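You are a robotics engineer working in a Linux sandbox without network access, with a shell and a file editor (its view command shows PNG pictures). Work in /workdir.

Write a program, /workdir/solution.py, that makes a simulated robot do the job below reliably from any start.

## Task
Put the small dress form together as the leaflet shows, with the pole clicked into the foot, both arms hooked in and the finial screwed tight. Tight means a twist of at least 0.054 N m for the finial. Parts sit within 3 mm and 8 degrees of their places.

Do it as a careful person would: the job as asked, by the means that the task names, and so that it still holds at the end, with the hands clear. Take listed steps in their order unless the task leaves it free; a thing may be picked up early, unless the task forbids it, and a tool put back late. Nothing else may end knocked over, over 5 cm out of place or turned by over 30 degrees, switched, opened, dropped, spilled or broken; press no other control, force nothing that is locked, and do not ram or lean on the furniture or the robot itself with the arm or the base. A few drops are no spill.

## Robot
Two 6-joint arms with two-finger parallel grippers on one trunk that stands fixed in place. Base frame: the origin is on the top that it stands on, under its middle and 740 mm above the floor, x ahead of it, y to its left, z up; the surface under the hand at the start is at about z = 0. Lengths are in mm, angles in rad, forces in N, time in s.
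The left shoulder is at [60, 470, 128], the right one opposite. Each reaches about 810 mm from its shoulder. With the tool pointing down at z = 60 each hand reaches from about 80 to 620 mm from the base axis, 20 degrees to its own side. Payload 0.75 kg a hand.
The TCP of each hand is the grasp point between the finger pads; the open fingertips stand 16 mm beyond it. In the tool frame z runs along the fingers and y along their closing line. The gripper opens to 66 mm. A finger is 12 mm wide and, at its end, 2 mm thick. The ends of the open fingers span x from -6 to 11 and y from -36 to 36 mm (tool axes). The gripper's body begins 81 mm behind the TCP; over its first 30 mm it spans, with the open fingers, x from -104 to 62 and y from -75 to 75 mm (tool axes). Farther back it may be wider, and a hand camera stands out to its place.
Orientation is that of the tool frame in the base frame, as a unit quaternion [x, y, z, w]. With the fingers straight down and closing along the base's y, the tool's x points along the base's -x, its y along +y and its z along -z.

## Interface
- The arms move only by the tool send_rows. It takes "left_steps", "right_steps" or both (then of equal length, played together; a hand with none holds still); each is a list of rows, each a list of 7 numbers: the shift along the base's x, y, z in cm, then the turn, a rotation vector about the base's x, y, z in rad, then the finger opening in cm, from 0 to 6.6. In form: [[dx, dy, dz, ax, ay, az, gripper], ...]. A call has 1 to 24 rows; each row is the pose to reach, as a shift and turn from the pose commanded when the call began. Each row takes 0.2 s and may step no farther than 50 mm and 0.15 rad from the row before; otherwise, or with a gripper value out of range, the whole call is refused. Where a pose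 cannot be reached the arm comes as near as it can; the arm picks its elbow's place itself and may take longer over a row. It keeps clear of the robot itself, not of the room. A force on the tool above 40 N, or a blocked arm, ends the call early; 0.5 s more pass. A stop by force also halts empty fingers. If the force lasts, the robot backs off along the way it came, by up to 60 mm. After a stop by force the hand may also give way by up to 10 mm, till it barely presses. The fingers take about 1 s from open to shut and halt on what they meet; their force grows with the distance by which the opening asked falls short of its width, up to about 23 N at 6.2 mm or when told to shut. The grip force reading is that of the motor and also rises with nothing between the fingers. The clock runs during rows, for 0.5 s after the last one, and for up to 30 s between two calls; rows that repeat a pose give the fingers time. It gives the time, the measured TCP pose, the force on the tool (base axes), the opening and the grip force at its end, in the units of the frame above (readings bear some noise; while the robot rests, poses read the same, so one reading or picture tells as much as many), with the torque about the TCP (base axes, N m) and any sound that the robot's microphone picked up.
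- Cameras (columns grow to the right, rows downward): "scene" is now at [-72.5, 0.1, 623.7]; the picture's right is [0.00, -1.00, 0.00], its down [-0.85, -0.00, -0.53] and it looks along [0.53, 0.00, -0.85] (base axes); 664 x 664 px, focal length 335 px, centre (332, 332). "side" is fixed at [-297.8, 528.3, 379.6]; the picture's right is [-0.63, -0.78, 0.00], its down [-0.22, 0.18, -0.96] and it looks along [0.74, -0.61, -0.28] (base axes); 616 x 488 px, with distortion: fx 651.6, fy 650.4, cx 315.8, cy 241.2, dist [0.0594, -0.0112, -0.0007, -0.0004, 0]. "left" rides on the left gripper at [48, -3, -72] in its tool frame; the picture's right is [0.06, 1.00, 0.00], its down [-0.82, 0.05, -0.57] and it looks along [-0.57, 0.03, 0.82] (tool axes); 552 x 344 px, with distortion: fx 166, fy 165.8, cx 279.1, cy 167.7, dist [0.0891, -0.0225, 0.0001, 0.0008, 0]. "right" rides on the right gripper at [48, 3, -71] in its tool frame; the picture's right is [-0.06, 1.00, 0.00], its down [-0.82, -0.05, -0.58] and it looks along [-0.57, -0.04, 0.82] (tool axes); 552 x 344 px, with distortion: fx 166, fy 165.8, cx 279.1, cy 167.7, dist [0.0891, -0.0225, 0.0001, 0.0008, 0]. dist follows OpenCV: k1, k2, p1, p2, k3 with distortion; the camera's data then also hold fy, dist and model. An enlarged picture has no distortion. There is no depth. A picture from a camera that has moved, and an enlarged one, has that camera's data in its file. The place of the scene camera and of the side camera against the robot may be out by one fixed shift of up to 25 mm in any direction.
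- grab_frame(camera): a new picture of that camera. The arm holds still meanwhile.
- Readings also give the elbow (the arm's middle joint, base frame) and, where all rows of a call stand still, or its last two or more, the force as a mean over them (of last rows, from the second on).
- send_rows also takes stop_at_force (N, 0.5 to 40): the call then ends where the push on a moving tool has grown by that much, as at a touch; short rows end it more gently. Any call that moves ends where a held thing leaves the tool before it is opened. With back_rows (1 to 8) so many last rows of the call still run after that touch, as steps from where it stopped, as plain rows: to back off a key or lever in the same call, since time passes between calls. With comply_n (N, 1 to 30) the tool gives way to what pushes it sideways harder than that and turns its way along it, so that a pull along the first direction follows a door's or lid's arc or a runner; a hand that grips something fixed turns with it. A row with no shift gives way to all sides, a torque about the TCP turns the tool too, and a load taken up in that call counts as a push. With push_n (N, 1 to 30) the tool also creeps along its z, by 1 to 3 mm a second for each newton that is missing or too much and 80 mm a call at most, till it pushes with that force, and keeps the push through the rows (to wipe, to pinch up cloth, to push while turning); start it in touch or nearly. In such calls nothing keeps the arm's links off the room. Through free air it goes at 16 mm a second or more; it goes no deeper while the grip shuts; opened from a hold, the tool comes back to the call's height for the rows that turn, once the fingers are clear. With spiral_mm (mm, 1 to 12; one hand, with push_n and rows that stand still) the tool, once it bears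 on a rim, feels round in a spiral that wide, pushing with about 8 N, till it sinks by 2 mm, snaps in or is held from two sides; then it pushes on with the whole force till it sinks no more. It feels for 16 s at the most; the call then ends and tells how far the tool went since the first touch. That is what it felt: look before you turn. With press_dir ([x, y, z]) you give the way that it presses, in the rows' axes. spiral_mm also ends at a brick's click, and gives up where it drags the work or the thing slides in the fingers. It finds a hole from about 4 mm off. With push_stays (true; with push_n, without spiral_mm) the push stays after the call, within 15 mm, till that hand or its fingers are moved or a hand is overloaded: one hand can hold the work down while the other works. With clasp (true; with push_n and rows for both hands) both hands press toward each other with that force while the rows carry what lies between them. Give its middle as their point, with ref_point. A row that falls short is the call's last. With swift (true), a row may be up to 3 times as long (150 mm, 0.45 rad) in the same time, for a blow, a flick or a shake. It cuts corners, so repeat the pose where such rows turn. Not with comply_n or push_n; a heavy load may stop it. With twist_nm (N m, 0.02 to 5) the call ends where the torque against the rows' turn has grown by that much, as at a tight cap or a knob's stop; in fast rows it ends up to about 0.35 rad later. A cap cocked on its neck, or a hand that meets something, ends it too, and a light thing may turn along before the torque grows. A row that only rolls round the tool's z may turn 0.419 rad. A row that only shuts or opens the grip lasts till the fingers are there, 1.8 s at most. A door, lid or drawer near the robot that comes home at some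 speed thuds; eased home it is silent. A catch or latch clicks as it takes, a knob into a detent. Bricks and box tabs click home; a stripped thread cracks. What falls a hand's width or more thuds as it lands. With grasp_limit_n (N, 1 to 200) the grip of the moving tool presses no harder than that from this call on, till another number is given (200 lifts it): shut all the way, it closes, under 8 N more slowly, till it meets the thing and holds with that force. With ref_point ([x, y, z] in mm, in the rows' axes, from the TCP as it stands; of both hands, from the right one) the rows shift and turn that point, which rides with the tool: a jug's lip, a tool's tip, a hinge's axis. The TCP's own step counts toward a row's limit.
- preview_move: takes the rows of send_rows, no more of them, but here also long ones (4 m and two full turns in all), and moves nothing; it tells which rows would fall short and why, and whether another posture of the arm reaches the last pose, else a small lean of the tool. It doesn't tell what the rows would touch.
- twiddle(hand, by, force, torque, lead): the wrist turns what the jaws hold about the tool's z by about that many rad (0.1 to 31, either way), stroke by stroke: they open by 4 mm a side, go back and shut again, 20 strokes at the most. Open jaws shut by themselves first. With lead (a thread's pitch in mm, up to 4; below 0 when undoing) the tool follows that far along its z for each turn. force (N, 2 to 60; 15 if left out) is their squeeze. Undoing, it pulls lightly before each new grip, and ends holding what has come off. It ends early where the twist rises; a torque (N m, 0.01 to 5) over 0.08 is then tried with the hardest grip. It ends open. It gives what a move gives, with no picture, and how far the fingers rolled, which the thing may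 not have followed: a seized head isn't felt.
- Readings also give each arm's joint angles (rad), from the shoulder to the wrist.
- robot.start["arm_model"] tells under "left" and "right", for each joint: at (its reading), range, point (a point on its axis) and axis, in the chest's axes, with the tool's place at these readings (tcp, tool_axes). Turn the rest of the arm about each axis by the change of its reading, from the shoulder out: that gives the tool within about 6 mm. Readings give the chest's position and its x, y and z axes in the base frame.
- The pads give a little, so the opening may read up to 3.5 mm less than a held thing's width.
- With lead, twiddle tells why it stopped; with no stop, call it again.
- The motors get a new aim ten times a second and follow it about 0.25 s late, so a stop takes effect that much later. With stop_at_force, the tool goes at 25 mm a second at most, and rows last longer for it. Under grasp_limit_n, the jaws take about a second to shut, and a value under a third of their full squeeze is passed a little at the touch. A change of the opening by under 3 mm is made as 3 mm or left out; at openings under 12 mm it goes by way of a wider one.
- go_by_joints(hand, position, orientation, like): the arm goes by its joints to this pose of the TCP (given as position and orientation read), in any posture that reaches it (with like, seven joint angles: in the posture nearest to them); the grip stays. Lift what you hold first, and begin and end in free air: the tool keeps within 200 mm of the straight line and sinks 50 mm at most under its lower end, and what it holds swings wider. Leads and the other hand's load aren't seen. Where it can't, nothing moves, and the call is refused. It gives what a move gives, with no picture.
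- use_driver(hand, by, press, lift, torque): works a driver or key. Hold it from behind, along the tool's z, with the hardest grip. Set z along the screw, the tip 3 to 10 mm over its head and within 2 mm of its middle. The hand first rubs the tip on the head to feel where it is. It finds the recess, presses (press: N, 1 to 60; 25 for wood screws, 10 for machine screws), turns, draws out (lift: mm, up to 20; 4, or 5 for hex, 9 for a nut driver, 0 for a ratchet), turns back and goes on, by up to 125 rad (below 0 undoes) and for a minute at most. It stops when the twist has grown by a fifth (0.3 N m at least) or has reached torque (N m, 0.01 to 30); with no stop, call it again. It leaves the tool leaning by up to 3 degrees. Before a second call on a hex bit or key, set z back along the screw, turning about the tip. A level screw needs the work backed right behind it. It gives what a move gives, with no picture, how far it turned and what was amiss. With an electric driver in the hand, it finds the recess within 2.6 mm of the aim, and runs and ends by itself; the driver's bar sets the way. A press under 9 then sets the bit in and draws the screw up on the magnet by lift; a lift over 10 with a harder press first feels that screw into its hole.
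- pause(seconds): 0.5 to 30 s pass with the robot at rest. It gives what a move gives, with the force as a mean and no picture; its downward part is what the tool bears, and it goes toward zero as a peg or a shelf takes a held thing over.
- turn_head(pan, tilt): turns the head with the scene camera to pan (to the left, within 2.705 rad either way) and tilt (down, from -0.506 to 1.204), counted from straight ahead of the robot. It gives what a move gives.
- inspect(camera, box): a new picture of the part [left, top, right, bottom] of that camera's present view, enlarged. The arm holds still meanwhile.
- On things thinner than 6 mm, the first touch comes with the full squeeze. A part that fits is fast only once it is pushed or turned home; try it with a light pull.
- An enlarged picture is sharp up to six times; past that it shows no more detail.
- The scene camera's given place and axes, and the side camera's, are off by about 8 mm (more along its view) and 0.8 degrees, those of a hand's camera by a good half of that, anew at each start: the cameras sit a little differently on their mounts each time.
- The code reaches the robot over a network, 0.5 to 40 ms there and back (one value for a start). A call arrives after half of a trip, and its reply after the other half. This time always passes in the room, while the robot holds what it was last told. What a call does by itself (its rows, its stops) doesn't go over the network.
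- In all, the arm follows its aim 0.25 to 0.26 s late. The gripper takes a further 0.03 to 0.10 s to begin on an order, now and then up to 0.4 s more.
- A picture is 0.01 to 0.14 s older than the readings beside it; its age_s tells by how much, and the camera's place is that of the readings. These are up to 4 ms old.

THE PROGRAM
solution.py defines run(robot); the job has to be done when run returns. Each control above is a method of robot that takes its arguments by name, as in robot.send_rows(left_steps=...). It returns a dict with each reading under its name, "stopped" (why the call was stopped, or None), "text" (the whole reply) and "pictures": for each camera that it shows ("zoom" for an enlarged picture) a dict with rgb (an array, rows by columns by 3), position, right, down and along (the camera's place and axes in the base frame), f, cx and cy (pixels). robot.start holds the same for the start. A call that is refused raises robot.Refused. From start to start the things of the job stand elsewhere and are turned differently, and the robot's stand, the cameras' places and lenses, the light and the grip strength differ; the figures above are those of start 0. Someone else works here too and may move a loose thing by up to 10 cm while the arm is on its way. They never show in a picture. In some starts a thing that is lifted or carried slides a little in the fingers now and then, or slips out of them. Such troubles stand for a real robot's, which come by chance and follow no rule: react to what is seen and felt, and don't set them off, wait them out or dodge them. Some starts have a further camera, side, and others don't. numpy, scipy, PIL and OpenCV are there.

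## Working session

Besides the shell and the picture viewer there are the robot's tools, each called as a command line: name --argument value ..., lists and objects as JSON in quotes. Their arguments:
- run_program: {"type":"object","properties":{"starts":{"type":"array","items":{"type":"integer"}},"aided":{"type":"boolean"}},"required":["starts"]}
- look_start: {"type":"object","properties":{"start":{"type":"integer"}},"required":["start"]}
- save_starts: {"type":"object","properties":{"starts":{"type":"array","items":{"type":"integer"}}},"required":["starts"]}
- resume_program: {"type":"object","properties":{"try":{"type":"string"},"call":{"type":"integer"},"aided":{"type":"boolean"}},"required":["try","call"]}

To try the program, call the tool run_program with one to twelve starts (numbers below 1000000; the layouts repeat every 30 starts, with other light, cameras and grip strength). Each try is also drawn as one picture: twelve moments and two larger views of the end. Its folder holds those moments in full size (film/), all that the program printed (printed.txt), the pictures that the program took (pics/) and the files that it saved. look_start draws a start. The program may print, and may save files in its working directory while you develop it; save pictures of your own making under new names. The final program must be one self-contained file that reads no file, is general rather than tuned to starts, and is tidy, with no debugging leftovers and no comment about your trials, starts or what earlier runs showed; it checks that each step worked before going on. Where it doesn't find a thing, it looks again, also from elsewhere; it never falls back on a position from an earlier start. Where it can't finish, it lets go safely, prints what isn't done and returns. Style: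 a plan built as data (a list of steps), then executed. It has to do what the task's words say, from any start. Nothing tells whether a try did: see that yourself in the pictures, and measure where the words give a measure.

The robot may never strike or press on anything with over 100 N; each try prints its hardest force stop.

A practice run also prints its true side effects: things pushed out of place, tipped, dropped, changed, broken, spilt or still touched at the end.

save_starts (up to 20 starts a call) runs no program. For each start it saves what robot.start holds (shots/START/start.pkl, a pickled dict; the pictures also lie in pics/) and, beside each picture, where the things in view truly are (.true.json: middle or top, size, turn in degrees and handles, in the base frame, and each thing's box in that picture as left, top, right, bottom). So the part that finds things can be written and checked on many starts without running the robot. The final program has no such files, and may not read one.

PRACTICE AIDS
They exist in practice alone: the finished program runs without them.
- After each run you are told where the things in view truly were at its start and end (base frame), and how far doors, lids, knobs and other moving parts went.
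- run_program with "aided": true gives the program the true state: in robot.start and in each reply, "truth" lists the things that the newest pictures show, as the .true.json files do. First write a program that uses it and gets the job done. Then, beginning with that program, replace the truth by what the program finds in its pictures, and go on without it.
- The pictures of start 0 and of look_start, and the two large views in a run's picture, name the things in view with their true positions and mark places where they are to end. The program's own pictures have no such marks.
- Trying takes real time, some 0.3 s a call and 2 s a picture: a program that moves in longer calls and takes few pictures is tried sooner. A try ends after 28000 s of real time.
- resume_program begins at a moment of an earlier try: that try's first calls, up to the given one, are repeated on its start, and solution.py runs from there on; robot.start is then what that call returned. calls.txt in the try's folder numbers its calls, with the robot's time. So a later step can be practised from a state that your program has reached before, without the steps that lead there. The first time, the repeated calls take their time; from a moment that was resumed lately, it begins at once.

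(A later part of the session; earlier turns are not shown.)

```bash
cd /workdir && cat src/a_base.py src/b_view.py src/e_parts.py
```

```text
"""Puts the small dress form together: pole, stem, four body blocks, two arms, neck, plate, finial.

The arms are soft and read their own place badly, so everything is measured by sight. The grid on the
project board is the common frame ("world") of all cameras; known shapes are fitted to picture edges.
Lengths are in mm, angles in rad. A pose is a 4 x 4 matrix.
"""
import copy
from itertools import product

import cv2
import numpy as np
from scipy.ndimage import gaussian_filter1d
from scipy.spatial import ConvexHull
from scipy.spatial.transform import Rotation

DEG = np.pi / 180
EX, EY, EZ = np.eye(3)
BOARD_TOP = 9.0


class Trouble(Exception):
    """A step that did not work."""


# ---------------------------------------------------------------- geometry

def rot(vector):
    return cv2.Rodrigues(np.asarray(vector, float))[0]


def rotvec(matrix):
    return Rotation.from_matrix(matrix[:3, :3]).as_rotvec()


def pose(position=(0, 0, 0), rotation=None):
    out = np.eye(4)
    out[:3, 3] = position
    if rotation is not None:
        out[:3, :3] = rotation
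    return out


def inv(p):
    return pose(-p[:3, :3].T @ p[:3, 3], p[:3, :3].T)


def apply(p, points):
    return np.asarray(points, float) @ p[:3, :3].T + p[:3, 3]


def nudge(p, step):
    """The pose shifted by step[:3] and turned about its own origin by step[3:], in outer axes."""
    return pose(p[:3, 3] + step[:3], rot(step[3:]) @ p[:3, :3])


def gap(a, b):
    """The step that nudges pose b to pose a."""
    return np.r_[a[:3, 3] - b[:3, 3], rotvec(a[:3, :3] @ b[:3, :3].T)]


def shifted(p, shift):
    return pose(p[:3, 3] + shift, p[:3, :3])


def upright(position, yaw):
    return pose(position, rot(EZ * yaw))


def aimed(position, azimuth, lean, roll=0.0):
    """Tool pose whose fingers lean from straight down toward an azimuth; at roll 0 its camera is beneath."""
    return pose(position, rot(EZ * azimuth) @ rot(EY * (np.pi - lean)) @ rot(EZ * roll))


def backed(tool, distance):
    return shifted(tool, -distance * tool[:3, 2])


def yaw_of(p):
    return np.arctan2(p[1, 0] - p[0, 1], p[0, 0] + p[1, 1])


def lean_of(p):
    return np.arccos(np.clip(p[2, 2], -1, 1))


def wrap(angle, period=2 * np.pi):
    return (angle + period / 2) % period - period / 2


def norm(v):
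    return np.linalg.norm(v, axis=-1)


def unit(v):
    return v / np.maximum(norm(v), 1e-12)[..., None]


def spread(shift, turn):
    """Standard deviations of a pose: mm and degrees, each one number or three."""
    return np.r_[np.ones(3) * shift, np.ones(3) * turn * DEG]
# ---------------------------------------------------------------- pictures

class View:
    """A picture without distortion and the pose of its camera (right, down, along) in the world."""

    def __init__(self, picture, camera):
        self.rgb = np.asarray(picture["rgb"], np.float32)
        self.f = float(picture["f"])
        self.centre = np.array([picture["cx"], picture["cy"]], float) - 0.5
        if "dist" in picture:
            lens = [np.array([[self.f, 0, self.centre[0]], [0, fy, self.centre[1]], [0, 0, 1]])
                    for fy in (picture["fy"], self.f)]
            self.rgb = cv2.undistort(self.rgb, lens[0], np.array(picture["dist"], float), None, lens[1])
        self.size = np.array(self.rgb.shape[1::-1])
        self.camera = camera
        self.log = np.log(cv2.GaussianBlur(self.rgb, (0, 0), 0.6) + 12)

    def project(self, points):
        local = apply(inv(self.camera), points)
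        return self.f * local[..., :2] / np.maximum(local[..., 2:], 1e-3) + self.centre

    def rays(self, pixels):
        xy = (np.asarray(pixels, float) - self.centre) / self.f
        return np.concatenate([xy, np.ones_like(xy[..., :1])], -1) @ self.camera[:3, :3].T

    def on_level(self, pixels, z):
        rays, eye = self.rays(pixels), self.camera[:3, 3]
        return eye + rays * ((z - eye[2]) / np.minimum(rays[..., 2:], -1e-6))

    def inside(self, pixels, margin=2):
        return np.all((pixels >= margin) & (pixels < self.size - 1 - margin), axis=-1)

    def sees(self, points, margin=2):
        return self.inside(self.project(points), margin) & (self.depth(points) > 10)

    def depth(self, points):
        return (points - self.camera[:3, 3]) @ self.camera[:3, 2]

    def frame(self, points, tangents):
        """Pixels of points on an edge, and the unit tangents and normals of the edge in the picture."""
        pixels = self.project(points)
        along = unit(self.project(points + 0.05 * tangents) - pixels)
        return pixels, along, np.stack([along[:, 1], -along[:, 0]], -1)

    def slopes(self, points, normals):
        """How far pixels move along their normals for each mm that their points move in the world."""
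        local = apply(inv(self.camera), points)
        z = local[:, 2:]
        rows = np.c_[normals, -np.sum(normals * local[:, :2], 1, keepdims=True) / z] * self.f / z
        return rows @ self.camera[:3, :3].T


def sample(image, pixels):
    if not len(pixels):
        return np.zeros(pixels.shape[:-1] + image.shape[2:], np.float32)
    flat = np.clip(pixels, -1e4, 1e4).reshape(len(pixels), -1, 2).astype(np.float32)
    out = cv2.remap(image, flat[..., 0], flat[..., 1], cv2.INTER_LINEAR, borderMode=cv2.BORDER_REPLICATE)
    return out.reshape(pixels.shape[:-1] + image.shape[2:])


def strips(image, pixels, along, normals, offsets, half_length):
    """Profiles of an image across an edge, each a mean over a short piece of it."""
    lengths = np.linspace(-1, 1, 7)[None, :] * np.reshape(half_length, (-1, 1))
    grid = (pixels[:, None, None] + offsets[None, :, None, None] * normals[:, None, None]
            + lengths[:, None, :, None] * along[:, None, None])
    return sample(image, grid).mean(2)


def peaks(profiles, offsets, preference):
    """Offset and height of the best local maximum in each profile."""
    middle = profiles[:, 1:-1]
    is_peak = (middle >= profiles[:, :-2]) & (middle > profiles[:, 2:])
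    at = np.argmax(np.where(is_peak, middle * preference[..., 1:-1], -1e9), 1) + 1
    row = np.arange(len(at))
    a, b, c = profiles[row, at - 1], profiles[row, at], profiles[row, at + 1]
    fine = np.clip(0.5 * (a - c) / np.minimum(a - 2 * b + c, -1e-9), -1, 1)
    return offsets[at] + fine * (offsets[1] - offsets[0]), np.where(is_peak[row, at - 1], b, 0)


def solve_step(rows, misses, sigma, offset, information):
    """One robust least-squares step with a prior; gives the step and the information gained."""
    step = np.zeros(rows.shape[1])
    for scale in (6, 3, 1.5, 1.5):
        weights = 1 / (1 + ((misses - rows @ step) / (scale * sigma)) ** 2) ** 2 / sigma ** 2
        gained = rows.T @ (rows * weights[:, None])
        step = np.linalg.solve(gained + information, rows.T @ (weights * misses) - information @ offset)
    return step, gained
# ---------------------------------------------------------------- the parts of the kit

HOLE = 9.6
POLE_LENGTH, STUD_LENGTH, SOCKET_TOP = 228.0, 11.0, 45.0
ARM_HOLE, PEG_LENGTH, LIMB_OFFSET = 31.0, 16.0, 24.4
HOLDER = pose((105, 135, BOARD_TOP))
TINTS = {"cream": (0.5, -0.09, 0.05), "wood": (-0.4, 0.22, 0.22), "brass": (-0.25, 0.12, 0.61),
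         "black": (-0.42, -0.11, -0.1), "board": (0, 0, 0)}
FLIPPED, ON_SIDE = pose(rotation=rot(EX * np.pi)), pose(rotation=rot(EX * np.pi / 2))
PADS = ((3.5, 4), (3.5, 9), (6, 13), (0.5, 13))


def grips_round(point, closing, width, cost, pads):
    """Grips that close along one line on a point, from all round it: tool pose, width, and how poor they are."""
    across = unit(np.cross(closing, EZ if abs(closing[2]) < 0.9 else EX))
    for angle in np.arange(0, 360, 5) * DEG:
        along = rot(closing * angle) @ np.cross(closing, across)
        for side in (closing, -closing):
            frame = pose(point, np.c_[np.cross(side, along), side, along])
            for rank, (x, z) in enumerate(pads):
                yield frame @ pose((-x, 0, -z)), width, cost + 0.4 * rank


class Part:
    """A part of the kit: its shape, its colour, the turns that leave it alike, and where it is now."""

    def __init__(self, name, shape, tint, fold, contacts, rests=(np.eye(4), FLIPPED, ON_SIDE), usual=1, pads=PADS):
        self.name, self.shape, self.tint, self.fold = name, shape, tint, fold
        self.contacts, self.pads, self.rests, self.usual = contacts, pads, rests, usual
        self.skin = np.vstack([hull.skin(6) for hull in shape.hulls])
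        self.middle = (self.skin.min(0) + self.skin.max(0)) / 2
        self.place, self.fitted = None, False

    def hulls(self, place=None):
        return [hull.at(self.place if place is None else place) for hull in self.shape.hulls]

    def centre(self):
        return apply(self.place, self.middle)

    def turns(self):
        return [upright((0, 0, 0), 2 * np.pi * k / self.fold) for k in range(self.fold)]

    def grips(self):
        """Tool poses in the part's own frame, the widths there, and how poor each hold is."""
        return map(np.array, zip(*(grip for contact in self.contacts for grip in grips_round(*contact, self.pads))))


def bearing(degrees):
    return rot(EZ * degrees * DEG) @ EX


def block(name, tint, rings, heights, band=None, holes=(), pads=PADS):
    """A part with a square hole that slides down the pole; its long axis is x."""
    shape = Shape().loft(rings).hole(0, rings[-1][0], HOLE).hole(0, 0, HOLE, -1)
    for x in holes:
        shape.hole(x, rings[-1][0], 6.6)
    if band:
        shape.band(rings, *band)
    z, a, b = np.array(rings, float).T
    if 0 < a.max() - b.max() < 3:
        shape.seams(rings)
    ways = (90,) if a.max() > 30 else (90, 0) if a.max() > b.max() else range(0, 180, 30)
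    contacts = [(EZ * h, bearing(way), 2 * (a if way == 0 else b).max(), 0.3 * rank)
                for rank, h in enumerate(heights) for way in ways]
    part = Part(name, shape, tint, 2 if a.max() > b.max() else 4, contacts, pads=pads)
    part.height = z[-1]
    return part


def foot():
    disc = [(0, 65, 65), (8.8, 66, 66), (11, 65, 65), (12, 40, 40)]
    shape = Shape().loft(disc, 96, rims=(0.5, 0)).loft([(12, 14, 14), (SOCKET_TOP, 14, 14)], 4, rims=(0, 1))
    return Part("foot", shape.hole(0, SOCKET_TOP, HOLE), "black", 4, [], rests=(np.eye(4),))


def pole():
    top = POLE_LENGTH - STUD_LENGTH
    shape = Shape().loft([(0, 4.5, 4.5), (top - 1.6, 4.5, 4.5), (top, 3.2, 3.2)], 4)
    shape.loft([(top, 2.8, 2.8), (POLE_LENGTH - 1.6, 2.8, 2.8), (POLE_LENGTH, 1.9, 1.9)], 12, rims=(0, 0.5))
    contacts = [(EZ * h, way, 9.0, abs(h - 100) / 60) for h in (70, 100, 130, 165, 195) for way in (EX, EY)]
    return Part("pole", shape, None, 4, contacts, rests=(ON_SIDE,), pads=PADS[:3])


def padded_arm():
    """Its origin is where the peg leaves the bracket; the limb hangs down at -x."""
    limb = [(-103, 3.7, 3.7), (-99, 6.7, 6.7), (-29, 9.3, 9.3), (3, 9.5, 9.5), (8, 5.3, 5.3)]
    beside = pose(-EX * LIMB_OFFSET)
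    shape = Shape().loft(limb, 24, beside, rims=(0.5, 0)).band(limb, -90, -86, 24, beside)
    shape.loft([(-27, 8, 4), (7, 8, 4), (9.3, 6, 2.5)], 16, pose(EZ * 4, np.c_[EY, EZ, EX]), rims=(0, 0))
    shape.loft([(-PEG_LENGTH, 2, 2), (1 - PEG_LENGTH, 3, 3), (0, 3, 3)], 4, rims=(0, 0))
    contacts = [(np.array([-LIMB_OFFSET, 0, z]), bearing(way), width, cost + 0.3 * (way % 90 > 0))
                for z, width, cost in ((-8, 19, 0), (-35, 18, 0), (-60, 16, 0.3), (-82, 15, 0.6))
                for way in (0, 20, 90, 160)]
    contacts.append((np.array([-12.0, 0, 3.5]), EX, 43.0, 0.5))
    return Part("padded arm", shape, "cream", 1, contacts, rests=(ON_SIDE, inv(ON_SIDE)), usual=2, pads=PADS[:2])


def finial():
    rings = [(z, r, r) for z, r in ((0, 10.5), (4.5, 13), (14, 13.5), (21, 9.6), (25, 4))]
    contacts = [(EZ * 12, bearing(way), 27.0, 0) for way in range(0, 180, 30)]
    return Part("finial", Shape().loft(rings, 32, rims=(0.5, 0)), "wood", 12, contacts, pads=PADS[1:])


def kit():
    return {
        "foot": foot(), "pole": pole(), "first arm": padded_arm(), "second arm": padded_arm(), "finial": finial(),
        "stem": block("wooden stem", "wood", [(0, 13, 13), (12, 16, 16), (30, 12, 12)], (13, 16)),
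        "hip": block("hip block", "cream", [(0, 41, 28), (20, 42, 29), (38, 39, 27)], (20, 24), (18.6, 20.9)),
        "waist": block("waist block", "cream", [(0, 39, 27), (27, 31, 22)], (15, 18), (22.5, 24.8)),
        "chest": block("chest block", "cream", [(0, 31, 22), (34, 40, 28)], (24, 27), (24, 26.5)),
        "shoulder": block("shoulder block", "cream", [(0, 40, 28), (16, 44, 23), (27, 43, 16)], (15, 18),
                          holes=(ARM_HOLE, -ARM_HOLE)),
        "neck": block("neck block", "cream", [(0, 16.5, 15.5), (22, 12, 12)], (12, 15)),
        "plate": block("neck plate", "brass", [(0, 13.5, 13.5), (9, 13.5, 13.5)], (6.5, 7.5), pads=PADS[2:]),
    }
```

```bash
cd /workdir && cat src/d_shape.py src/f_arm.py
```

```text
# ---------------------------------------------------------------- shapes and their edges

class Hull:
    """A convex body as half-spaces."""

    def __init__(self, corners):
        self.corners = np.asarray(corners, float)
        planes = ConvexHull(self.corners).equations
        self.planes = planes[np.unique(np.round(planes, 3), axis=0, return_index=True)[1]]
        self.low, self.high = self.corners.min(0), self.corners.max(0)

    def at(self, p):
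        moved = copy.copy(self)
        normals = self.planes[:, :3] @ p[:3, :3].T
        moved.planes = np.c_[normals, self.planes[:, 3] - normals @ p[:3, 3]]
        moved.corners = apply(p, self.corners)
        moved.low, moved.high = moved.corners.min(0), moved.corners.max(0)
        return moved

    def skin(self, spacing):
        """Points on the surface: the corners, and others about so far apart."""
        first, second = np.triu_indices(len(self.corners), 1)
        share = np.linspace(0, 1, int(2 * norm(self.high - self.low) / spacing) + 2)[:, None, None]
        points = (self.corners[first] * share + self.corners[second] * (1 - share)).reshape(-1, 3)
        depth = np.sort(points @ self.planes[:, :3].T + self.planes[:, 3], 1)[:, -3:]
        points = points[np.argsort(-np.sum(depth > -0.05, 1), kind="stable")[:np.sum(depth[:, 2] > -0.05)]]
        return np.unique(np.vstack([self.corners, points[np.unique(points // spacing, axis=0, return_index=True)[1]]]),
                         axis=0)

    def distance(self, points):
        """Never more than the true distance; below zero inside."""
        return (points @ self.planes[:, :3].T + self.planes[:, 3]).max(-1)

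    def in_way(self, eye, points):
        """Whether the body may stand between the eye and any of the points."""
        middle, reach = (self.low + self.high) / 2 - eye, norm(self.high - self.low) / 2 + 1
        rays = unit(points - eye)
        return norm(middle - np.maximum(rays @ middle, 0)[:, None] * rays).min() < reach

    def hides(self, eye, points, grow):
        start = self.planes[:, :3] @ eye + self.planes[:, 3] - grow
        rate = (points - eye) @ self.planes[:, :3].T
        cross = -start / np.where(np.abs(rate) < 1e-9, 1e-9, rate)
        enter = np.where(rate < 0, cross, 0).max(1)
        leave = np.where(rate >= 0, cross, 1).min(1)
        return np.maximum(enter, 0) < np.minimum(leave, 1)


def box(x, y, z):
    return Hull([(a, b, c) for a in x for b in y for c in z])


def ring(z, a, b, count):
    angles = (np.arange(count) + 0.5) * 2 * np.pi / count
    stretch = np.sqrt(2) if count == 4 else 1
    return np.c_[a * stretch * np.cos(angles), b * stretch * np.sin(angles), np.full(count, z)]


def cylinder(centre, radius, low, high):
    return Hull(np.vstack([ring(z, radius * 1.04, radius * 1.04, 12) for z in (low, high)]) + [*centre[:2], 0])


def cuts(length):
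    return max(1, int(round(length / 2.5)))


class Shape:
    """A rigid thing as convex hulls and as the edge pieces that a picture can show of it.

    Each piece has a point, a tangent, the normals of the two faces that meet there, the way to its
    darker side (or zeros), whether it shows also inside the outline, and a weight.
    """

    def __init__(self):
        self.pieces, self.hulls = np.zeros((0, 17)), []

    def edge(self, place, start, end, normals, dark=(0, 0, 0), sharp=True, weight=1.0):
        count, turn = cuts(norm(end - start)), place[:3, :3]
        rest = np.r_[turn @ unit(end - start), turn @ normals[0], turn @ normals[1], turn @ dark, sharp, weight]
        points = apply(place, start + (np.arange(count)[:, None] + 0.5) / count * (end - start))
        self.pieces = np.vstack([self.pieces, np.c_[points, np.tile(rest, (count, 1))]])

    def loft(self, rings, count=48, place=np.eye(4), rims=(0.5, 1.0)):
        """A body through rings (z, half length, half width); rims weighs its lower and upper edge."""
        corners = np.array([ring(*r, count) for r in rings])
        after = np.roll(corners, -1, 1)
        faces = unit(np.cross(after[1:] - corners[:-1], corners[1:] - after[:-1]))
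        faces = np.concatenate([np.tile(-EZ, (1, count, 1)), faces, np.tile(EZ, (1, count, 1))])
        for k in range(len(rings)):
            rim = {0: rims[0], len(rings) - 1: rims[1]}.get(k)
            for i in range(count):
                if rim != 0:
                    self.edge(place, corners[k, i], after[k, i], (faces[k, i], faces[k + 1, i]),
                              sharp=rim is not None, weight=rim or 1.0)
                if k:
                    self.edge(place, corners[k - 1, i], corners[k, i], (faces[k, i - 1], faces[k, i]), sharp=False)
        self.hulls.append(Hull(apply(place, np.vstack([ring(*r, min(count, 16)) for r in rings]))))
        return self

    def band(self, rings, low, high, count=48, place=np.eye(4)):
        """A dark band round a loft."""
        z, a, b = np.array(rings, float).T
        for level, dark in ((low, EZ), (high, -EZ)):
            here, above = (ring(h, np.interp(h, z, a), np.interp(h, z, b), count) for h in (level, level + 0.1))
            for i in range(count):
                normal = unit(np.cross(here[i] - here[i - 1], above[i] - here[i]))
                self.edge(place, here[i - 1], here[i], (normal, normal), dark)
        return self

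    def seams(self, rings):
        """Dark lines up the two broad sides of a loft."""
        (low, _, wide), (high, _, narrow) = rings[0], rings[-1]
        for y in (1, -1):
            normal = unit(np.array([0, y * (high - low), wide - narrow]))
            for x in (0.5, -0.5):
                ends = np.array([(x, y * (wide + 0.2), low), (x, y * (narrow + 0.2), high)])
                self.edge(np.eye(4), *ends, (normal, normal), -2 * x * EX, weight=2.0)
        return self

    def hole(self, x, z, width, facing=1):
        corners = ring(z, width / 2, width / 2, 4)
        for i in range(4):
            inward = -unit((corners[i - 1] + corners[i]) * (1, 1, 0))
            self.edge(pose((x, 0, 0)), corners[i - 1], corners[i], (facing * EZ,) * 2, inward, weight=2.0)
        return self

    def showing(self, eye):
        """Which pieces show from an eye given in the shape's own frame."""
        points = self.pieces[:, :3]
        first, second = (np.sum(self.pieces[:, k:k + 3] * (eye - points), 1) / norm(eye - points) for k in (6, 9))
        outline = (first > 0) != (second > 0)
        shows = np.where(self.pieces[:, 15] > 0, np.maximum(first, second) > 0.12, outline)
        if len(self.hulls) > 1:
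            for hull in self.hulls:
                shows[shows] = ~hull.hides(eye, points[shows], -0.4)
        return shows


def seen_pieces(shape, place, view, blockers):
    """Indices, world points, tangents and dark sides of the pieces that a view can show."""
    eye = view.camera[:3, 3]
    index = np.nonzero(shape.showing(apply(inv(place), eye)))[0]
    points = apply(place, shape.pieces[index, :3])
    keep = view.sees(points, 4)
    for hull in blockers:
        if keep.any() and hull.distance(eye) > 6 and hull.in_way(eye, points[keep]):
            keep[keep] = ~hull.hides(eye, points[keep], 0.7)
    pieces, turn = shape.pieces[index[keep]], place[:3, :3].T
    return index[keep], points[keep], pieces[:, 3:6] @ turn, pieces[:, 12:15] @ turn


def find_edges(view, points, tangents, dark, reach):
    """For each piece the picture's normal, the offset of the best edge along it, and its strength."""
    pixels, along, normals = view.frame(points, tangents)
    scale = view.f / view.depth(points)
    step = max(0.5, reach / 14)
    offsets = np.arange(-np.ceil(reach / step) - 3, np.ceil(reach / step) + 4) * step
    profile = strips(view.rgb, pixels, along, normals, offsets, np.clip(0.9 * scale, 1, 5))
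    slope = gaussian_filter1d(profile, 1.6, axis=1, order=1, mode="nearest") / step
    level = gaussian_filter1d(profile.mean(2), 5, axis=1, mode="nearest") + 30
    side = np.sign(np.sum(view.slopes(points, normals) * dark, 1))[:, None]
    strength = norm(slope) / np.sqrt(3) * (side * slope.mean(2) <= 0)
    preference = np.exp(-(offsets / reach) ** 2) / level / np.sqrt(strength / level + 0.02)
    miss, height = peaks(strength, offsets, preference)
    return normals, miss, height * step * 2 / level.mean(1)


def outline_shift(view, things, blockers, ticks):
    """The shift of the camera (x and y among ticks) that lays the edges of things on those in the picture."""
    seen = [seen_pieces(thing.shape, thing.place, view, blockers)[1:3] for thing in things]
    points, tangents = (np.vstack(column) for column in zip(*seen))
    level = cv2.GaussianBlur(view.log.mean(2), (0, 0), 1.2)
    slope = np.stack(np.gradient(level)[::-1], -1)

    def score(shift):
        pixels, _, normals = view.frame(points - shift, tangents)
        return np.minimum(np.abs(np.sum(sample(slope, pixels) * normals, 1)), 0.08).sum()

    return max((np.array([x, y, 0]) for x in ticks for y in ticks), key=score)


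class Fit:
    """A fitted pose, the share of the expected edges that were there, their number, and the pose's spread.

    Shifts tells for each view by how much things seem moved in it.
    """

    def __init__(self, place, share, count, sigma, shifts):
        self.place, self.share, self.count, self.sigma, self.shifts = place, share, count, sigma, shifts


def fit_shapes(bodies, views, blockers=(), reaches=(4, 2.5, 1.5, 0.8, 0.5), slack=0.3):
    """Poses that lay the edges of bodies (shape, guess, sigma) on those in the views, within reaches (mm).

    Each camera may stand off its given place by about slack (mm).
    """
    places, shifts, first_shift = [guess for _, guess, _ in bodies], np.zeros((len(views), 3)), 6 * len(bodies)
    sigma = np.r_[np.concatenate([body[2] for body in bodies]), np.repeat(slack * np.ones(len(views)), 3)]
    information = np.diag(sigma ** -2.0)
    for reach in reaches:
        rows, tried = [np.zeros((0, len(sigma)))], np.zeros(len(bodies))
        misses, noises, owners, marks = [[]], [[]], [[]], [[]]
        hulls = [[hull.at(place) for hull in body[0].hulls] for body, place in zip(bodies, places)]
        for b, (shape, _, _) in enumerate(bodies):
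            hiding = [*blockers, *(hull for k, some in enumerate(hulls) if k != b for hull in some)]
            for k, view in enumerate(views):
                index, points, tangents, dark = seen_pieces(shape, shifted(places[b], shifts[k]), view, hiding)
                if len(index) < 3:
                    continue
                scale = view.f / view.depth(points)
                normals, miss, strength = find_edges(view, points, tangents, dark, max(1.5, reach * scale.mean()))
                good = strength > 0.012
                slopes = view.slopes(points[good], normals[good])
                row = np.zeros((good.sum(), len(sigma)))
                row[:, 6 * b:6 * b + 6] = np.c_[slopes, np.cross(points[good] - places[b][:3, 3], slopes)]
                row[:, first_shift + 3 * k:first_shift + 3 * k + 3] = slopes
                noise = np.hypot(0.35, 0.12 * scale[good] * max(1, reach)) * np.sqrt(1 + 0.03 / strength[good])
                rows.append(row)
                misses.append(miss[good])
                noises.append(noise / np.sqrt(shape.pieces[index[good], 16]))
                owners.append(np.full(good.sum(), b))
                marks.append(np.minimum(strength[good] / 0.07, 1))
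                tried[b] += len(index)
        rows, misses, noises, owners, marks = map(np.concatenate, (rows, misses, noises, owners, marks))
        offset = np.r_[np.concatenate([gap(place, body[1]) for body, place in zip(bodies, places)]), shifts.ravel()]
        step, gained = solve_step(rows, misses, noises, offset, information)
        places = [nudge(place, step[6 * b:6 * b + 6]) for b, place in enumerate(places)]
        shifts = shifts + step[first_shift:].reshape(-1, 3)
    counts = np.bincount(owners.astype(int), marks * (np.abs(misses - rows @ step) < 2 * noises), len(bodies))
    left = np.sqrt(np.diag(np.linalg.inv(gained + information)))
    return [Fit(place, counts[b] / max(tried[b], 1), counts[b], left[6 * b:6 * b + 6], shifts)
            for b, place in enumerate(places)]
# ---------------------------------------------------------------- arm kinematics

JOINTS = [0, 1, 3, 4, 5, 6]
OPEN = 66.0
PLAY = np.array([6, 30, 17, 9, 9, 7]) * 1e-3
DROOP = np.array([[0, 0, 0], [2.4, 4.2, 1.9], [2.0, 2.1, 0], [8.5, 0, 0], [3.0, 0, 0], [0, 0, 0]]) * 1e-3
ERROR_SPREAD = np.r_[np.array([2, 1.5, 1.5, 5, 4, 5]) * DEG, spread([40, 40, 2], [0.1, 0.1, 2]), spread(4, 0.5)]


def about(axis, angles):
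    """Rotation matrices about y (1) or z (2) for an array of angles."""
    out = np.zeros(np.shape(angles) + (3, 3))
    i, j = (axis + 1) % 3, (axis + 2) % 3
    out[..., axis, axis] = 1
    out[..., i, i] = out[..., j, j] = np.cos(angles)
    out[..., j, i], out[..., i, j] = np.sin(angles), -np.sin(angles)
    return out


def read_camera(picture):
    u, _, vt = np.linalg.svd(np.array([picture["right"], picture["down"], picture["along"]], float).T)
    return pose(picture["position"], u @ vt)


class Arm:
    """One arm: its chain as the motors read it, and the errors that lie between that and the world.

    The errors are six joint offsets, the place of the base in the world and the seat of the hand camera.
    """

    def __init__(self, side, start):
        self.side, self.sign = side, 1 if side == "left" else -1
        model = start["arm_model"][side]
        self.signs = np.array([-self.sign, 1, 1, -self.sign, 1, -self.sign])
        points, at = np.array(model["point"])[JOINTS], np.array(model["at"])[JOINTS]
        self.limits = np.sort(np.array(model["range"])[JOINTS] * self.signs[:, None], axis=1)
        self.shoulder = points[1] + start["chest position"]
        upper = points[2] - points[1]
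        self.lengths = norm(np.array([upper, points[4] - points[2], model["tcp"] - points[4]]))
        outward = about(2, at[0] * self.signs[0]) @ EX
        self.crank = np.arctan2(upper @ outward, upper[2]) - at[1]
        self.errors, self.first_base, self.sightings = np.zeros(18), np.eye(4), []
        self.joints, self.load, self.held = at * self.signs, None, None
        self.update(start)
        self.seat = inv(self.read) @ read_camera(start["pictures"][side])
        self.aim, self.sag, self.lead = self.read, np.zeros(6), np.zeros(6)
        self.grip = min(self.opening, OPEN)

    def update(self, reply):
        turn = Rotation.from_quat(reply[self.side + "_orientation"]).as_matrix()
        self.read = pose(reply[self.side + "_position"], turn)
        counts = np.array(reply[self.side + "_joint angles"])[JOINTS] * self.signs
        weights = np.array([30, 30, 30, 1200, 1200, 1200])
        rows = np.vstack([weights[:, None] * self.jacobian(counts), 1200 * np.eye(6)])
        misses = np.r_[weights * gap(self.read, self.chain(counts)[0]), np.zeros(6)]
        self.joints = counts + np.linalg.lstsq(rows, misses, rcond=None)[0]
        self.opening = reply[self.side + "_gripper_width"]
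        self.force = np.array(reply[self.side + "_contact_force"])
        if self.load:
            self.load.place = self.tool() @ self.held

    def chain(self, u):
        """Tool pose, wrist and elbow in the base frame for joint angles (one set or many)."""
        u = np.asarray(u, float)
        waist = about(2, u[..., 0])
        elbow = self.shoulder + self.lengths[0] * (waist @ about(1, u[..., 1] + self.crank))[..., 2]
        forearm = waist @ about(1, u[..., 1] + u[..., 2])
        wrist = elbow + self.lengths[1] * forearm[..., 2]
        tool = np.zeros(u.shape[:-1] + (4, 4))
        tool[..., :3, :3] = forearm @ about(2, u[..., 3]) @ about(1, u[..., 4]) @ about(2, u[..., 5])
        tool[..., :3, 3], tool[..., 3, 3] = wrist + self.lengths[2] * tool[..., :3, 2], 1
        return tool, wrist, elbow

    def jacobian(self, u):
        tools = self.chain(u + 1e-5 * np.eye(7, 6))[0]
        return np.array([gap(tool, tools[6]) for tool in tools[:6]]).T / 1e-5

    def unchain(self, tool):
        """Joint angles with the elbow up and the wrist bent forward; a pose out of reach is cut short."""
        upper, fore, hand = self.lengths
        x, y, z = np.moveaxis(tool[..., :3, 3] - hand * tool[..., :3, 2] - self.shoulder, -1, 0)
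        bend = np.arccos(np.clip((x * x + y * y + z * z - upper ** 2 - fore ** 2) / (2 * upper * fore), -1, 1))
        lift = np.arctan2(np.hypot(x, y), z) - np.arctan2(fore * np.sin(bend), upper + fore * np.cos(bend))
        waist = np.arctan2(y, x)
        w = np.swapaxes(about(2, waist) @ about(1, lift + bend), -1, -2) @ tool[..., :3, :3]
        return np.stack([waist, lift - self.crank, bend + self.crank, np.arctan2(w[..., 1, 2], w[..., 0, 2]),
                         np.arccos(np.clip(w[..., 2, 2], -1, 1)), np.arctan2(w[..., 2, 1], -w[..., 2, 0])], -1)

    def nearest(self, tool, like):
        u = self.unchain(tool)
        if like[4] < 0:
            u[3:] = u[3] + np.pi, -u[4], u[5] + np.pi
        return like + wrap(u - like)

    def droop(self, u):
        """What has to be added to each joint's aim to make up for the weight of hand, wrist and elbow."""
        tool, wrist, elbow = self.chain(u + 1e-3 * np.eye(7, 6))
        heights = np.c_[tool[:, 2, 2], wrist[:, 2] / 100, elbow[:, 2] / 100]
        return np.sum(DROOP * (heights[:6] - heights[6]), 1) / 1e-3

    def base(self, errors=None):
        return nudge(self.first_base, (self.errors if errors is None else errors)[6:12])

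    def world(self, u):
        """True tool pose, wrist and elbow in the world for joint readings."""
        base = self.base()
        tool, wrist, elbow = self.chain(u + self.errors[:6])
        return base @ tool, apply(base, wrist), apply(base, elbow)

    def tool(self):
        return self.world(self.joints)[0]

    def readings_for(self, tool):
        """The joint readings at which the tool truly has this world pose (one or many)."""
        u = self.unchain(inv(self.base()) @ tool) - self.errors[:6]
        u[..., 3:] = wrap(u[..., 3:])
        return u

    def freedom(self, u):
        """How far (rad) joint readings lie from limits, full stretch and a straight wrist."""
        u = np.asarray(u)
        limits = np.minimum(u - self.limits[:, 0], self.limits[:, 1] - u).min(-1)
        return np.minimum(limits, np.minimum(u[..., 2] - self.crank - 0.25, u[..., 4] - 0.2))

    def mount(self, errors=None):
        return nudge(self.seat, (self.errors if errors is None else errors)[12:])

    def camera(self, u, errors=None):
        errors = self.errors if errors is None else errors
        return self.base(errors) @ self.chain(u + errors[:6])[0] @ self.mount(errors)

    def learn(self, u, camera, information):
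        """Takes in where the hand camera truly was at these joint readings, and fits the errors anew."""
        covariance = np.linalg.inv(information + np.diag(spread(50, 20) ** -2)) + np.diag(spread(0.5, 0.1) ** 2)
        self.sightings.append((u, camera, np.linalg.cholesky(np.linalg.inv(covariance)).T))

        def misses(errors):
            return np.array([whiten @ gap(seen, self.camera(at, errors)) for at, seen, whiten in self.sightings])

        for round_ in range(4):
            now = misses(self.errors)
            weights = 1 / np.sqrt(1 + (norm(now) / 5) ** 2) if round_ else np.ones(len(now))
            rows = [((now - misses(self.errors + 1e-4 * step)) * weights[:, None]).ravel() / 1e-4
                    for step in np.diag(ERROR_SPREAD)]
            rows = np.array(rows).T
            self.certainty = rows.T @ rows + np.eye(18)
            pull = rows.T @ (now * weights[:, None]).ravel() - self.errors / ERROR_SPREAD
            self.errors = self.errors + ERROR_SPREAD * np.linalg.solve(self.certainty, pull)
        return norm(misses(self.errors))

    def doubt(self, u, part="camera"):
        """Standard deviations of the camera's or the tool's world pose at these joint readings."""
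        def place(errors):
            camera = self.camera(u, errors)
            return camera if part == "camera" else camera @ inv(self.mount(errors))

        rows = np.array([gap(place(self.errors + 1e-3 * step), place(self.errors)) / 1e-3
                         for step in np.diag(ERROR_SPREAD)])
        certainty = self.certainty if self.sightings else np.eye(18)
        return np.sqrt(np.diag(rows.T @ np.linalg.solve(certainty, rows)))
```

```bash
cd /workdir && cat src/g_space.py src/h_rig.py
```

```text
# ---------------------------------------------------------------- room for the arms

def finger_hull(side):
    levels = ((17, -2.5, 9, 2.5), (-52, -14, 32, 24), (-80, -12, 28, 24))
    return Hull([(x, side * y, z) for z, back, front, thick in levels for x in (back, front) for y in (0, thick)])


FINGERS = [finger_hull(1), finger_hull(-1)]
PALM = [box((-33, 25), (-76, 76), (-105, -68)), box((25, 62), (-14, 14), (-95, -64)),
        box((-104, -33), (-22, 22), (-135, -93)), box((-35, 35), (-36, 36), (-215, -105))]
PALM_SKIN = np.vstack([hull.skin(14) for hull in PALM])
FINGER_SKINS = [hull.skin(5) for hull in FINGERS]
FINGER_SKINS = [skin[(skin[:, 2] > -20) | (np.arange(len(skin)) % 4 == 0)] for skin in FINGER_SKINS]
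LINK_RADIUS = 42.0


def hand_hulls(tool, opening):
    jaws = [hull.at(tool @ pose(EY * side * opening / 2)) for hull, side in zip(FINGERS, (1, -1))]
    return jaws + [hull.at(tool) for hull in PALM]


def hand_skin(opening):
    return np.vstack([skin + EY * side * opening / 2 for skin, side in zip(FINGER_SKINS, (1, -1))] + [PALM_SKIN])


def link_points(arm, joints):
    """Points along the upper arm and the forearm."""
    _, wrist, elbow = arm.world(joints)
    shoulder = apply(arm.base(), arm.shoulder)
    share = np.linspace(0, 1, 8)[:, None]
    return np.concatenate([elbow[..., None, :] + share[:4] * (shoulder - elbow)[..., None, :],
                           elbow[..., None, :] + share * (wrist - elbow)[..., None, :]], -2)


def arm_hulls(arm, joints, opening):
    tool, wrist, elbow = arm.world(joints)
    ends = ((apply(arm.base(), arm.shoulder), elbow), (elbow, wrist))
    cube = box(*[(-0.8 * LINK_RADIUS, 0.8 * LINK_RADIUS)] * 3).corners
    return hand_hulls(tool, opening) + [Hull(np.vstack([a + cube, b + cube])) for a, b in ends]


class Space:
    """What one arm, with its fingers so far apart and a load (points in tool axes), has to keep clear of."""

    def __init__(self, arm, hulls, opening, load=None, floor=True):
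        self.arm, self.hulls, self.floor = arm, hulls, floor
        self.skin = hand_skin(opening) if load is None else np.vstack([hand_skin(opening), load])
        self.padding = np.clip(-0.05 * self.skin[:, 2], 0, 5)

    def room(self, points, radii, enough):
        """Distance to the nearest obstacle for each set of balls, up to enough."""
        least, reach = np.full(len(points), float(enough)), enough + radii.max()
        if self.floor:
            least = np.minimum(least, (points[..., 2] - radii - BOARD_TOP * over_board(points, 3)).min(1))
        low, high = points.min(1) - reach, points.max(1) + reach
        for hull in self.hulls:
            sets = np.nonzero(np.all((low < hull.high) & (high > hull.low), 1))[0]
            if len(sets):
                near = np.all((points[sets] > hull.low - reach) & (points[sets] < hull.high + reach), 2)
                which, ball = np.nonzero(near)
                np.minimum.at(least, sets[which], hull.distance(points[sets][near]) - radii[ball])
        return least

    def hand_room(self, tools, enough=30):
        tools = np.reshape(tools, (-1, 4, 4))
        return self.room(self.skin @ tools[:, :3, :3].transpose(0, 2, 1) + tools[:, None, :3, 3], self.padding, enough)

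    def clearance(self, joints, enough=30):
        joints = np.reshape(joints, (-1, 6))
        points = link_points(self.arm, joints)
        links = self.room(points, np.full(points.shape[1], LINK_RADIUS), enough)
        return np.minimum(self.hand_room(self.arm.world(joints)[0], enough), links)

    def route(self, start, goal, margin):
        """Corners of a path in joint angles that keeps the margin, or as much of it as its ends have."""
        ends = self.clearance([start, goal], margin)
        random = np.random.default_rng(1)

        def free(a, b):
            path = between(a, b, 0.025)
            away = np.stack([travel(path, start), travel(path, goal)], 1)
            needed = np.minimum(margin, (ends - 1 + 25 * away).min(1))
            return all(np.all(self.clearance(path[k::6], margin) >= needed[k::6]) for k in (3, 0, 5, 2, 4, 1)
                       if k < len(path))

        trees, trail = [[(start, None)], [(goal, None)]], [start, goal] if free(start, goal) else None
        for attempt in range(400):
            if trail:
                break
            grown, other = trees[attempt % 2], trees[1 - attempt % 2]
            target = start + random.uniform(-0.2, 1.2) * (goal - start) + random.normal(0, 0.15 + attempt / 300, 6)
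            target[1] -= random.uniform(0, 0.4)
            node = min(grown, key=lambda n: travel(n[0], target))
            target = node[0] + (target - node[0]) * min(1, random.uniform(0.1, 0.8) / travel(node[0], target))
            if self.arm.freedom(target) < 0.03 or not free(node[0], target):
                continue
            grown.append((target, node))
            for node in sorted(other, key=lambda n: travel(n[0], target))[:2] + other[:1]:
                if not trail and free(target, node[0]):
                    trail = (branch(grown[-1])[::-1] + branch(node))[::1 if attempt % 2 == 0 else -1]
        if not trail:
            raise Trouble(f"no clear way for the {self.arm.side} arm")
        corners = [0]
        while corners[-1] < len(trail) - 1:
            at = corners[-1]
            corners.append(next(k for k in range(len(trail) - 1, at, -1) if k == at + 1 or free(trail[at], trail[k])))
        return [trail[k] for k in corners]


def branch(node):
    return [node[0]] + (branch(node[1]) if node[1] else [])


def travel(a, b):
    """Distance between joint angles, the joints weighed by how far they move the hand."""
    return norm((np.asarray(a) - b) * (1, 1, 0.8, 0.4, 0.45, 0.25))


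def between(a, b, step):
    return np.linspace(a, b, int(np.ceil(travel(a, b) / step)) + 2)


def straight(start, end, step=6.0, turn=0.03):
    """Poses on the straight way from one pose to another, without the first."""
    whole = gap(end, start)
    count = int(max(1, np.ceil(norm(whole[:3]) / step), np.ceil(norm(whole[3:]) / turn)))
    return [nudge(start, whole * k / count) for k in range(1, count + 1)]
# ---------------------------------------------------------------- moving and looking

HAND_ZOOM = (0.25, 0.0, 0.75, 0.5)


class Rig:
    """The robot: moves that make up for the play of the joints, and pictures placed in the world."""

    def __init__(self, robot):
        self.robot = robot
        self.arms = [Arm(side, robot.start) for side in ("left", "right")]
        self.plain = {name: robot.start["pictures"][name] for name in ("scene", "left", "right")}
        self.scene_camera, self.heard = None, ""

    def other(self, arm):
        return self.arms[1 - self.arms.index(arm)]

    def note(self, reply):
        for arm in self.arms:
            arm.update(reply)
        self.heard += " ".join(line for line in reply["text"].lower().splitlines() if "sound" in line or "heard" in line)

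    def send(self, arm, aims, **options):
        """Plays tool poses (as the motors read them), one a row; tells why the robot stopped, if it did."""
        aims = [step for before, aim in zip([arm.aim] + aims, aims) for step in straight(before, aim, 45, 0.1)]
        for first in range(0, len(aims), 24):
            batch = aims[first:first + 24]
            rows = [[*(gap(aim, arm.aim) / (10, 10, 10, 1, 1, 1)).tolist(), float(arm.grip) / 10] for aim in batch]
            reply = self.robot.send_rows(**{arm.side + "_steps": rows}, **options)
            self.note(reply)
            arm.aim = batch[-1]
            if reply["stopped"]:
                arm.aim, arm.lead = arm.read, np.zeros(6)
                return reply["stopped"]
        return None

    def drive(self, arm, path, learn=True, **options):
        """Follows joint readings, each joint led by half its play in the way that it goes."""
        aims, reached, moved = [], arm.joints, np.zeros(6, bool)
        for joints in path:
            moving = np.abs(joints - reached) > 0.0011
            arm.lead = np.where(moving, np.sign(joints - reached) * PLAY / 2, arm.lead)
            reached, moved = np.where(moving, joints, reached), moved | moving
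            aims.append(arm.chain(joints + arm.droop(joints) + arm.sag + arm.lead)[0])
        stopped = self.send(arm, aims, **options)
        if learn and not stopped:
            arm.sag = np.clip(arm.sag + 0.5 * moved * (path[-1] - arm.joints), -0.015, 0.015)
        return stopped

    def follow(self, arm, corners, step=0.06):
        path = np.vstack([between(a, b, step)[1:] for a, b in zip(corners, corners[1:])])
        arm.sag = arm.sag * np.exp(-travel(corners[0], corners[-1]))
        ease = [path[-1] + share * (np.vstack([corners[0], path])[-2] - path[-1]) for share in (0.4, 0.1)]
        stopped = self.drive(arm, [*path[:-1], *ease, path[-1]])
        if stopped:
            raise Trouble(f"the {arm.side} arm was stopped on its way: {stopped}")

    def glide(self, arm, tool, step=6.0, **options):
        """Takes the tool straight to a world pose, so many mm a row."""
        return self.drive(arm, [arm.readings_for(p) for p in straight(arm.tool(), tool, step)], **options)

    def settle(self, arm, tool, within=0.7, tries=5):
        """Works the tool to a nearby world pose; gives the mm that are left."""
        for _ in range(tries):
            miss = gap(tool, arm.tool())
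            if norm(miss[:3]) < within and norm(miss[3:]) < within * 0.5 * DEG:
                break
            self.drive(arm, [arm.readings_for(tool)])
        return norm(gap(tool, arm.tool())[:3])

    def anchor(self, arm):
        """Makes the present pose the commanded one, from which rows count."""
        turn = Rotation.from_matrix(arm.read[:3, :3]).as_quat()
        aim = arm.read
        self.note(self.robot.go_by_joints(hand=arm.side, position=aim[:3, 3].tolist(), orientation=turn.tolist()))
        arm.aim, arm.sag, arm.lead = aim, np.zeros(6), np.zeros(6)

    def jaws(self, arm, opening, **options):
        arm.grip = float(np.clip(opening, 0, OPEN))
        self.send(arm, [arm.aim] * 2, **options)
        return arm.opening

    def picture(self, camera, part=None):
        """A new picture; part is the box to enlarge, in shares of the width and height."""
        if part is None:
            self.plain[camera] = self.robot.grab_frame(camera=camera)["pictures"][camera]
            return self.plain[camera]
        height, width = self.plain[camera]["rgb"].shape[:2]
        corners = np.multiply(part, (width, height, width, height))
        return self.robot.inspect(camera=camera, box=corners.tolist())["pictures"]["zoom"]

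    def part_round(self, name, camera, points, least):
        """The box of a camera's picture that holds the points and is no smaller than least."""
        plain = self.plain[name]
        local = apply(inv(camera), points)
        pixels = plain["f"] * local[:, :2] / np.maximum(local[:, 2:], 20) + (plain["cx"], plain["cy"])
        shares = np.clip(pixels / plain["rgb"].shape[1::-1], 0, 1)
        half = max(least, np.ptp(shares, axis=0).max()) / 2
        middle = np.clip((shares.min(0) + shares.max(0)) / 2, half, 1 - half)
        return np.r_[middle - half, middle + half]

    def scene_view(self, points=None):
        part = None if points is None else self.part_round("scene", self.scene_camera, points, 1 / 6)
        return View(self.picture("scene", part), self.scene_camera)

    def hand_view(self, arm, points=None):
        camera = arm.camera(arm.joints)
        part = HAND_ZOOM if points is None else self.part_round(arm.side, camera, points, 0.3)
        return View(self.picture(arm.side, part), camera)

    def place_scene_camera(self):
        """Finds the scene camera's pose over the board, and from it roughly where the robot stands."""
        given = read_camera(self.picture("scene"))
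        whole = View(self.plain["scene"], given)
        self.scene_camera = shifted(given, board_shift(whole, np.arange(-500, 201, 10.0)))
        views = [self.scene_view(np.array([(x, y + side, BOARD_TOP) for x in (-170, 150) for y in (-150, 150)]))
                 for side in (-190, 190)]
        views.append(self.scene_view(np.array([(x, y, BOARD_TOP) for x in (-170, 150) for y in (-300, 300)])))
        found = []
        for view in views:
            view.camera = self.scene_camera
            whole.camera = seek_grid(view, line_image(view)[0], 3 * DEG)
            if whole.camera is not None:
                guess = shifted(whole.camera, board_shift(whole, GRID_STEP * np.arange(-1, 2)))
                found.append(track_grid(views, guess, spread(10, 1)))
        if not found or max(f[2] for f in found) < 200:
            raise Trouble("the grid of the board is not to be seen")
        self.scene_camera = max(found, key=lambda f: f[2])[0]
        if not any(arm.sightings for arm in self.arms):
            for arm in self.arms:
                arm.first_base = pose((self.scene_camera - given)[:3, 3] * (1, 1, 0))

    def sight_grid(self, arm, landmarks, view=None):
        """Finds the hand camera's pose from the grid and lets the arm learn its errors from it."""
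        view = view or self.hand_view(arm)
        joints, expected = arm.joints, arm.camera(arm.joints)
        doubt = arm.doubt(joints) + spread(0.7, 0.15)
        guess, views = expected, [view]
        if doubt[:3].max() > 2.5 or doubt[3:].max() > 0.6 * DEG:
            guess = seek_grid(view, line_image(view)[0], min(3 * doubt[3:].max(), 10 * DEG) + DEG)
            if guess is None:
                return False
            views.append(View(self.picture(arm.side), guess))
            hand = hand_hulls(guess @ inv(arm.mount()), arm.opening)
            reach = np.ceil(3 * doubt[:2].max() / 10)
            guess = shifted(guess, outline_shift(views[1], landmarks, hand, 10 * np.arange(-min(reach, 7), min(reach, 7) + 1)))
        camera, information, count, share = track_grid(views, guess, 2 * doubt, (6, 4, 3, 2, 1.5))
        believed = count > 60 and share > 0.5 and np.all(np.abs(gap(camera, expected)) < 4.5 * doubt)
        if believed:
            arm.learn(joints, camera, information)
        view.camera = arm.camera(joints)
        return believed
```

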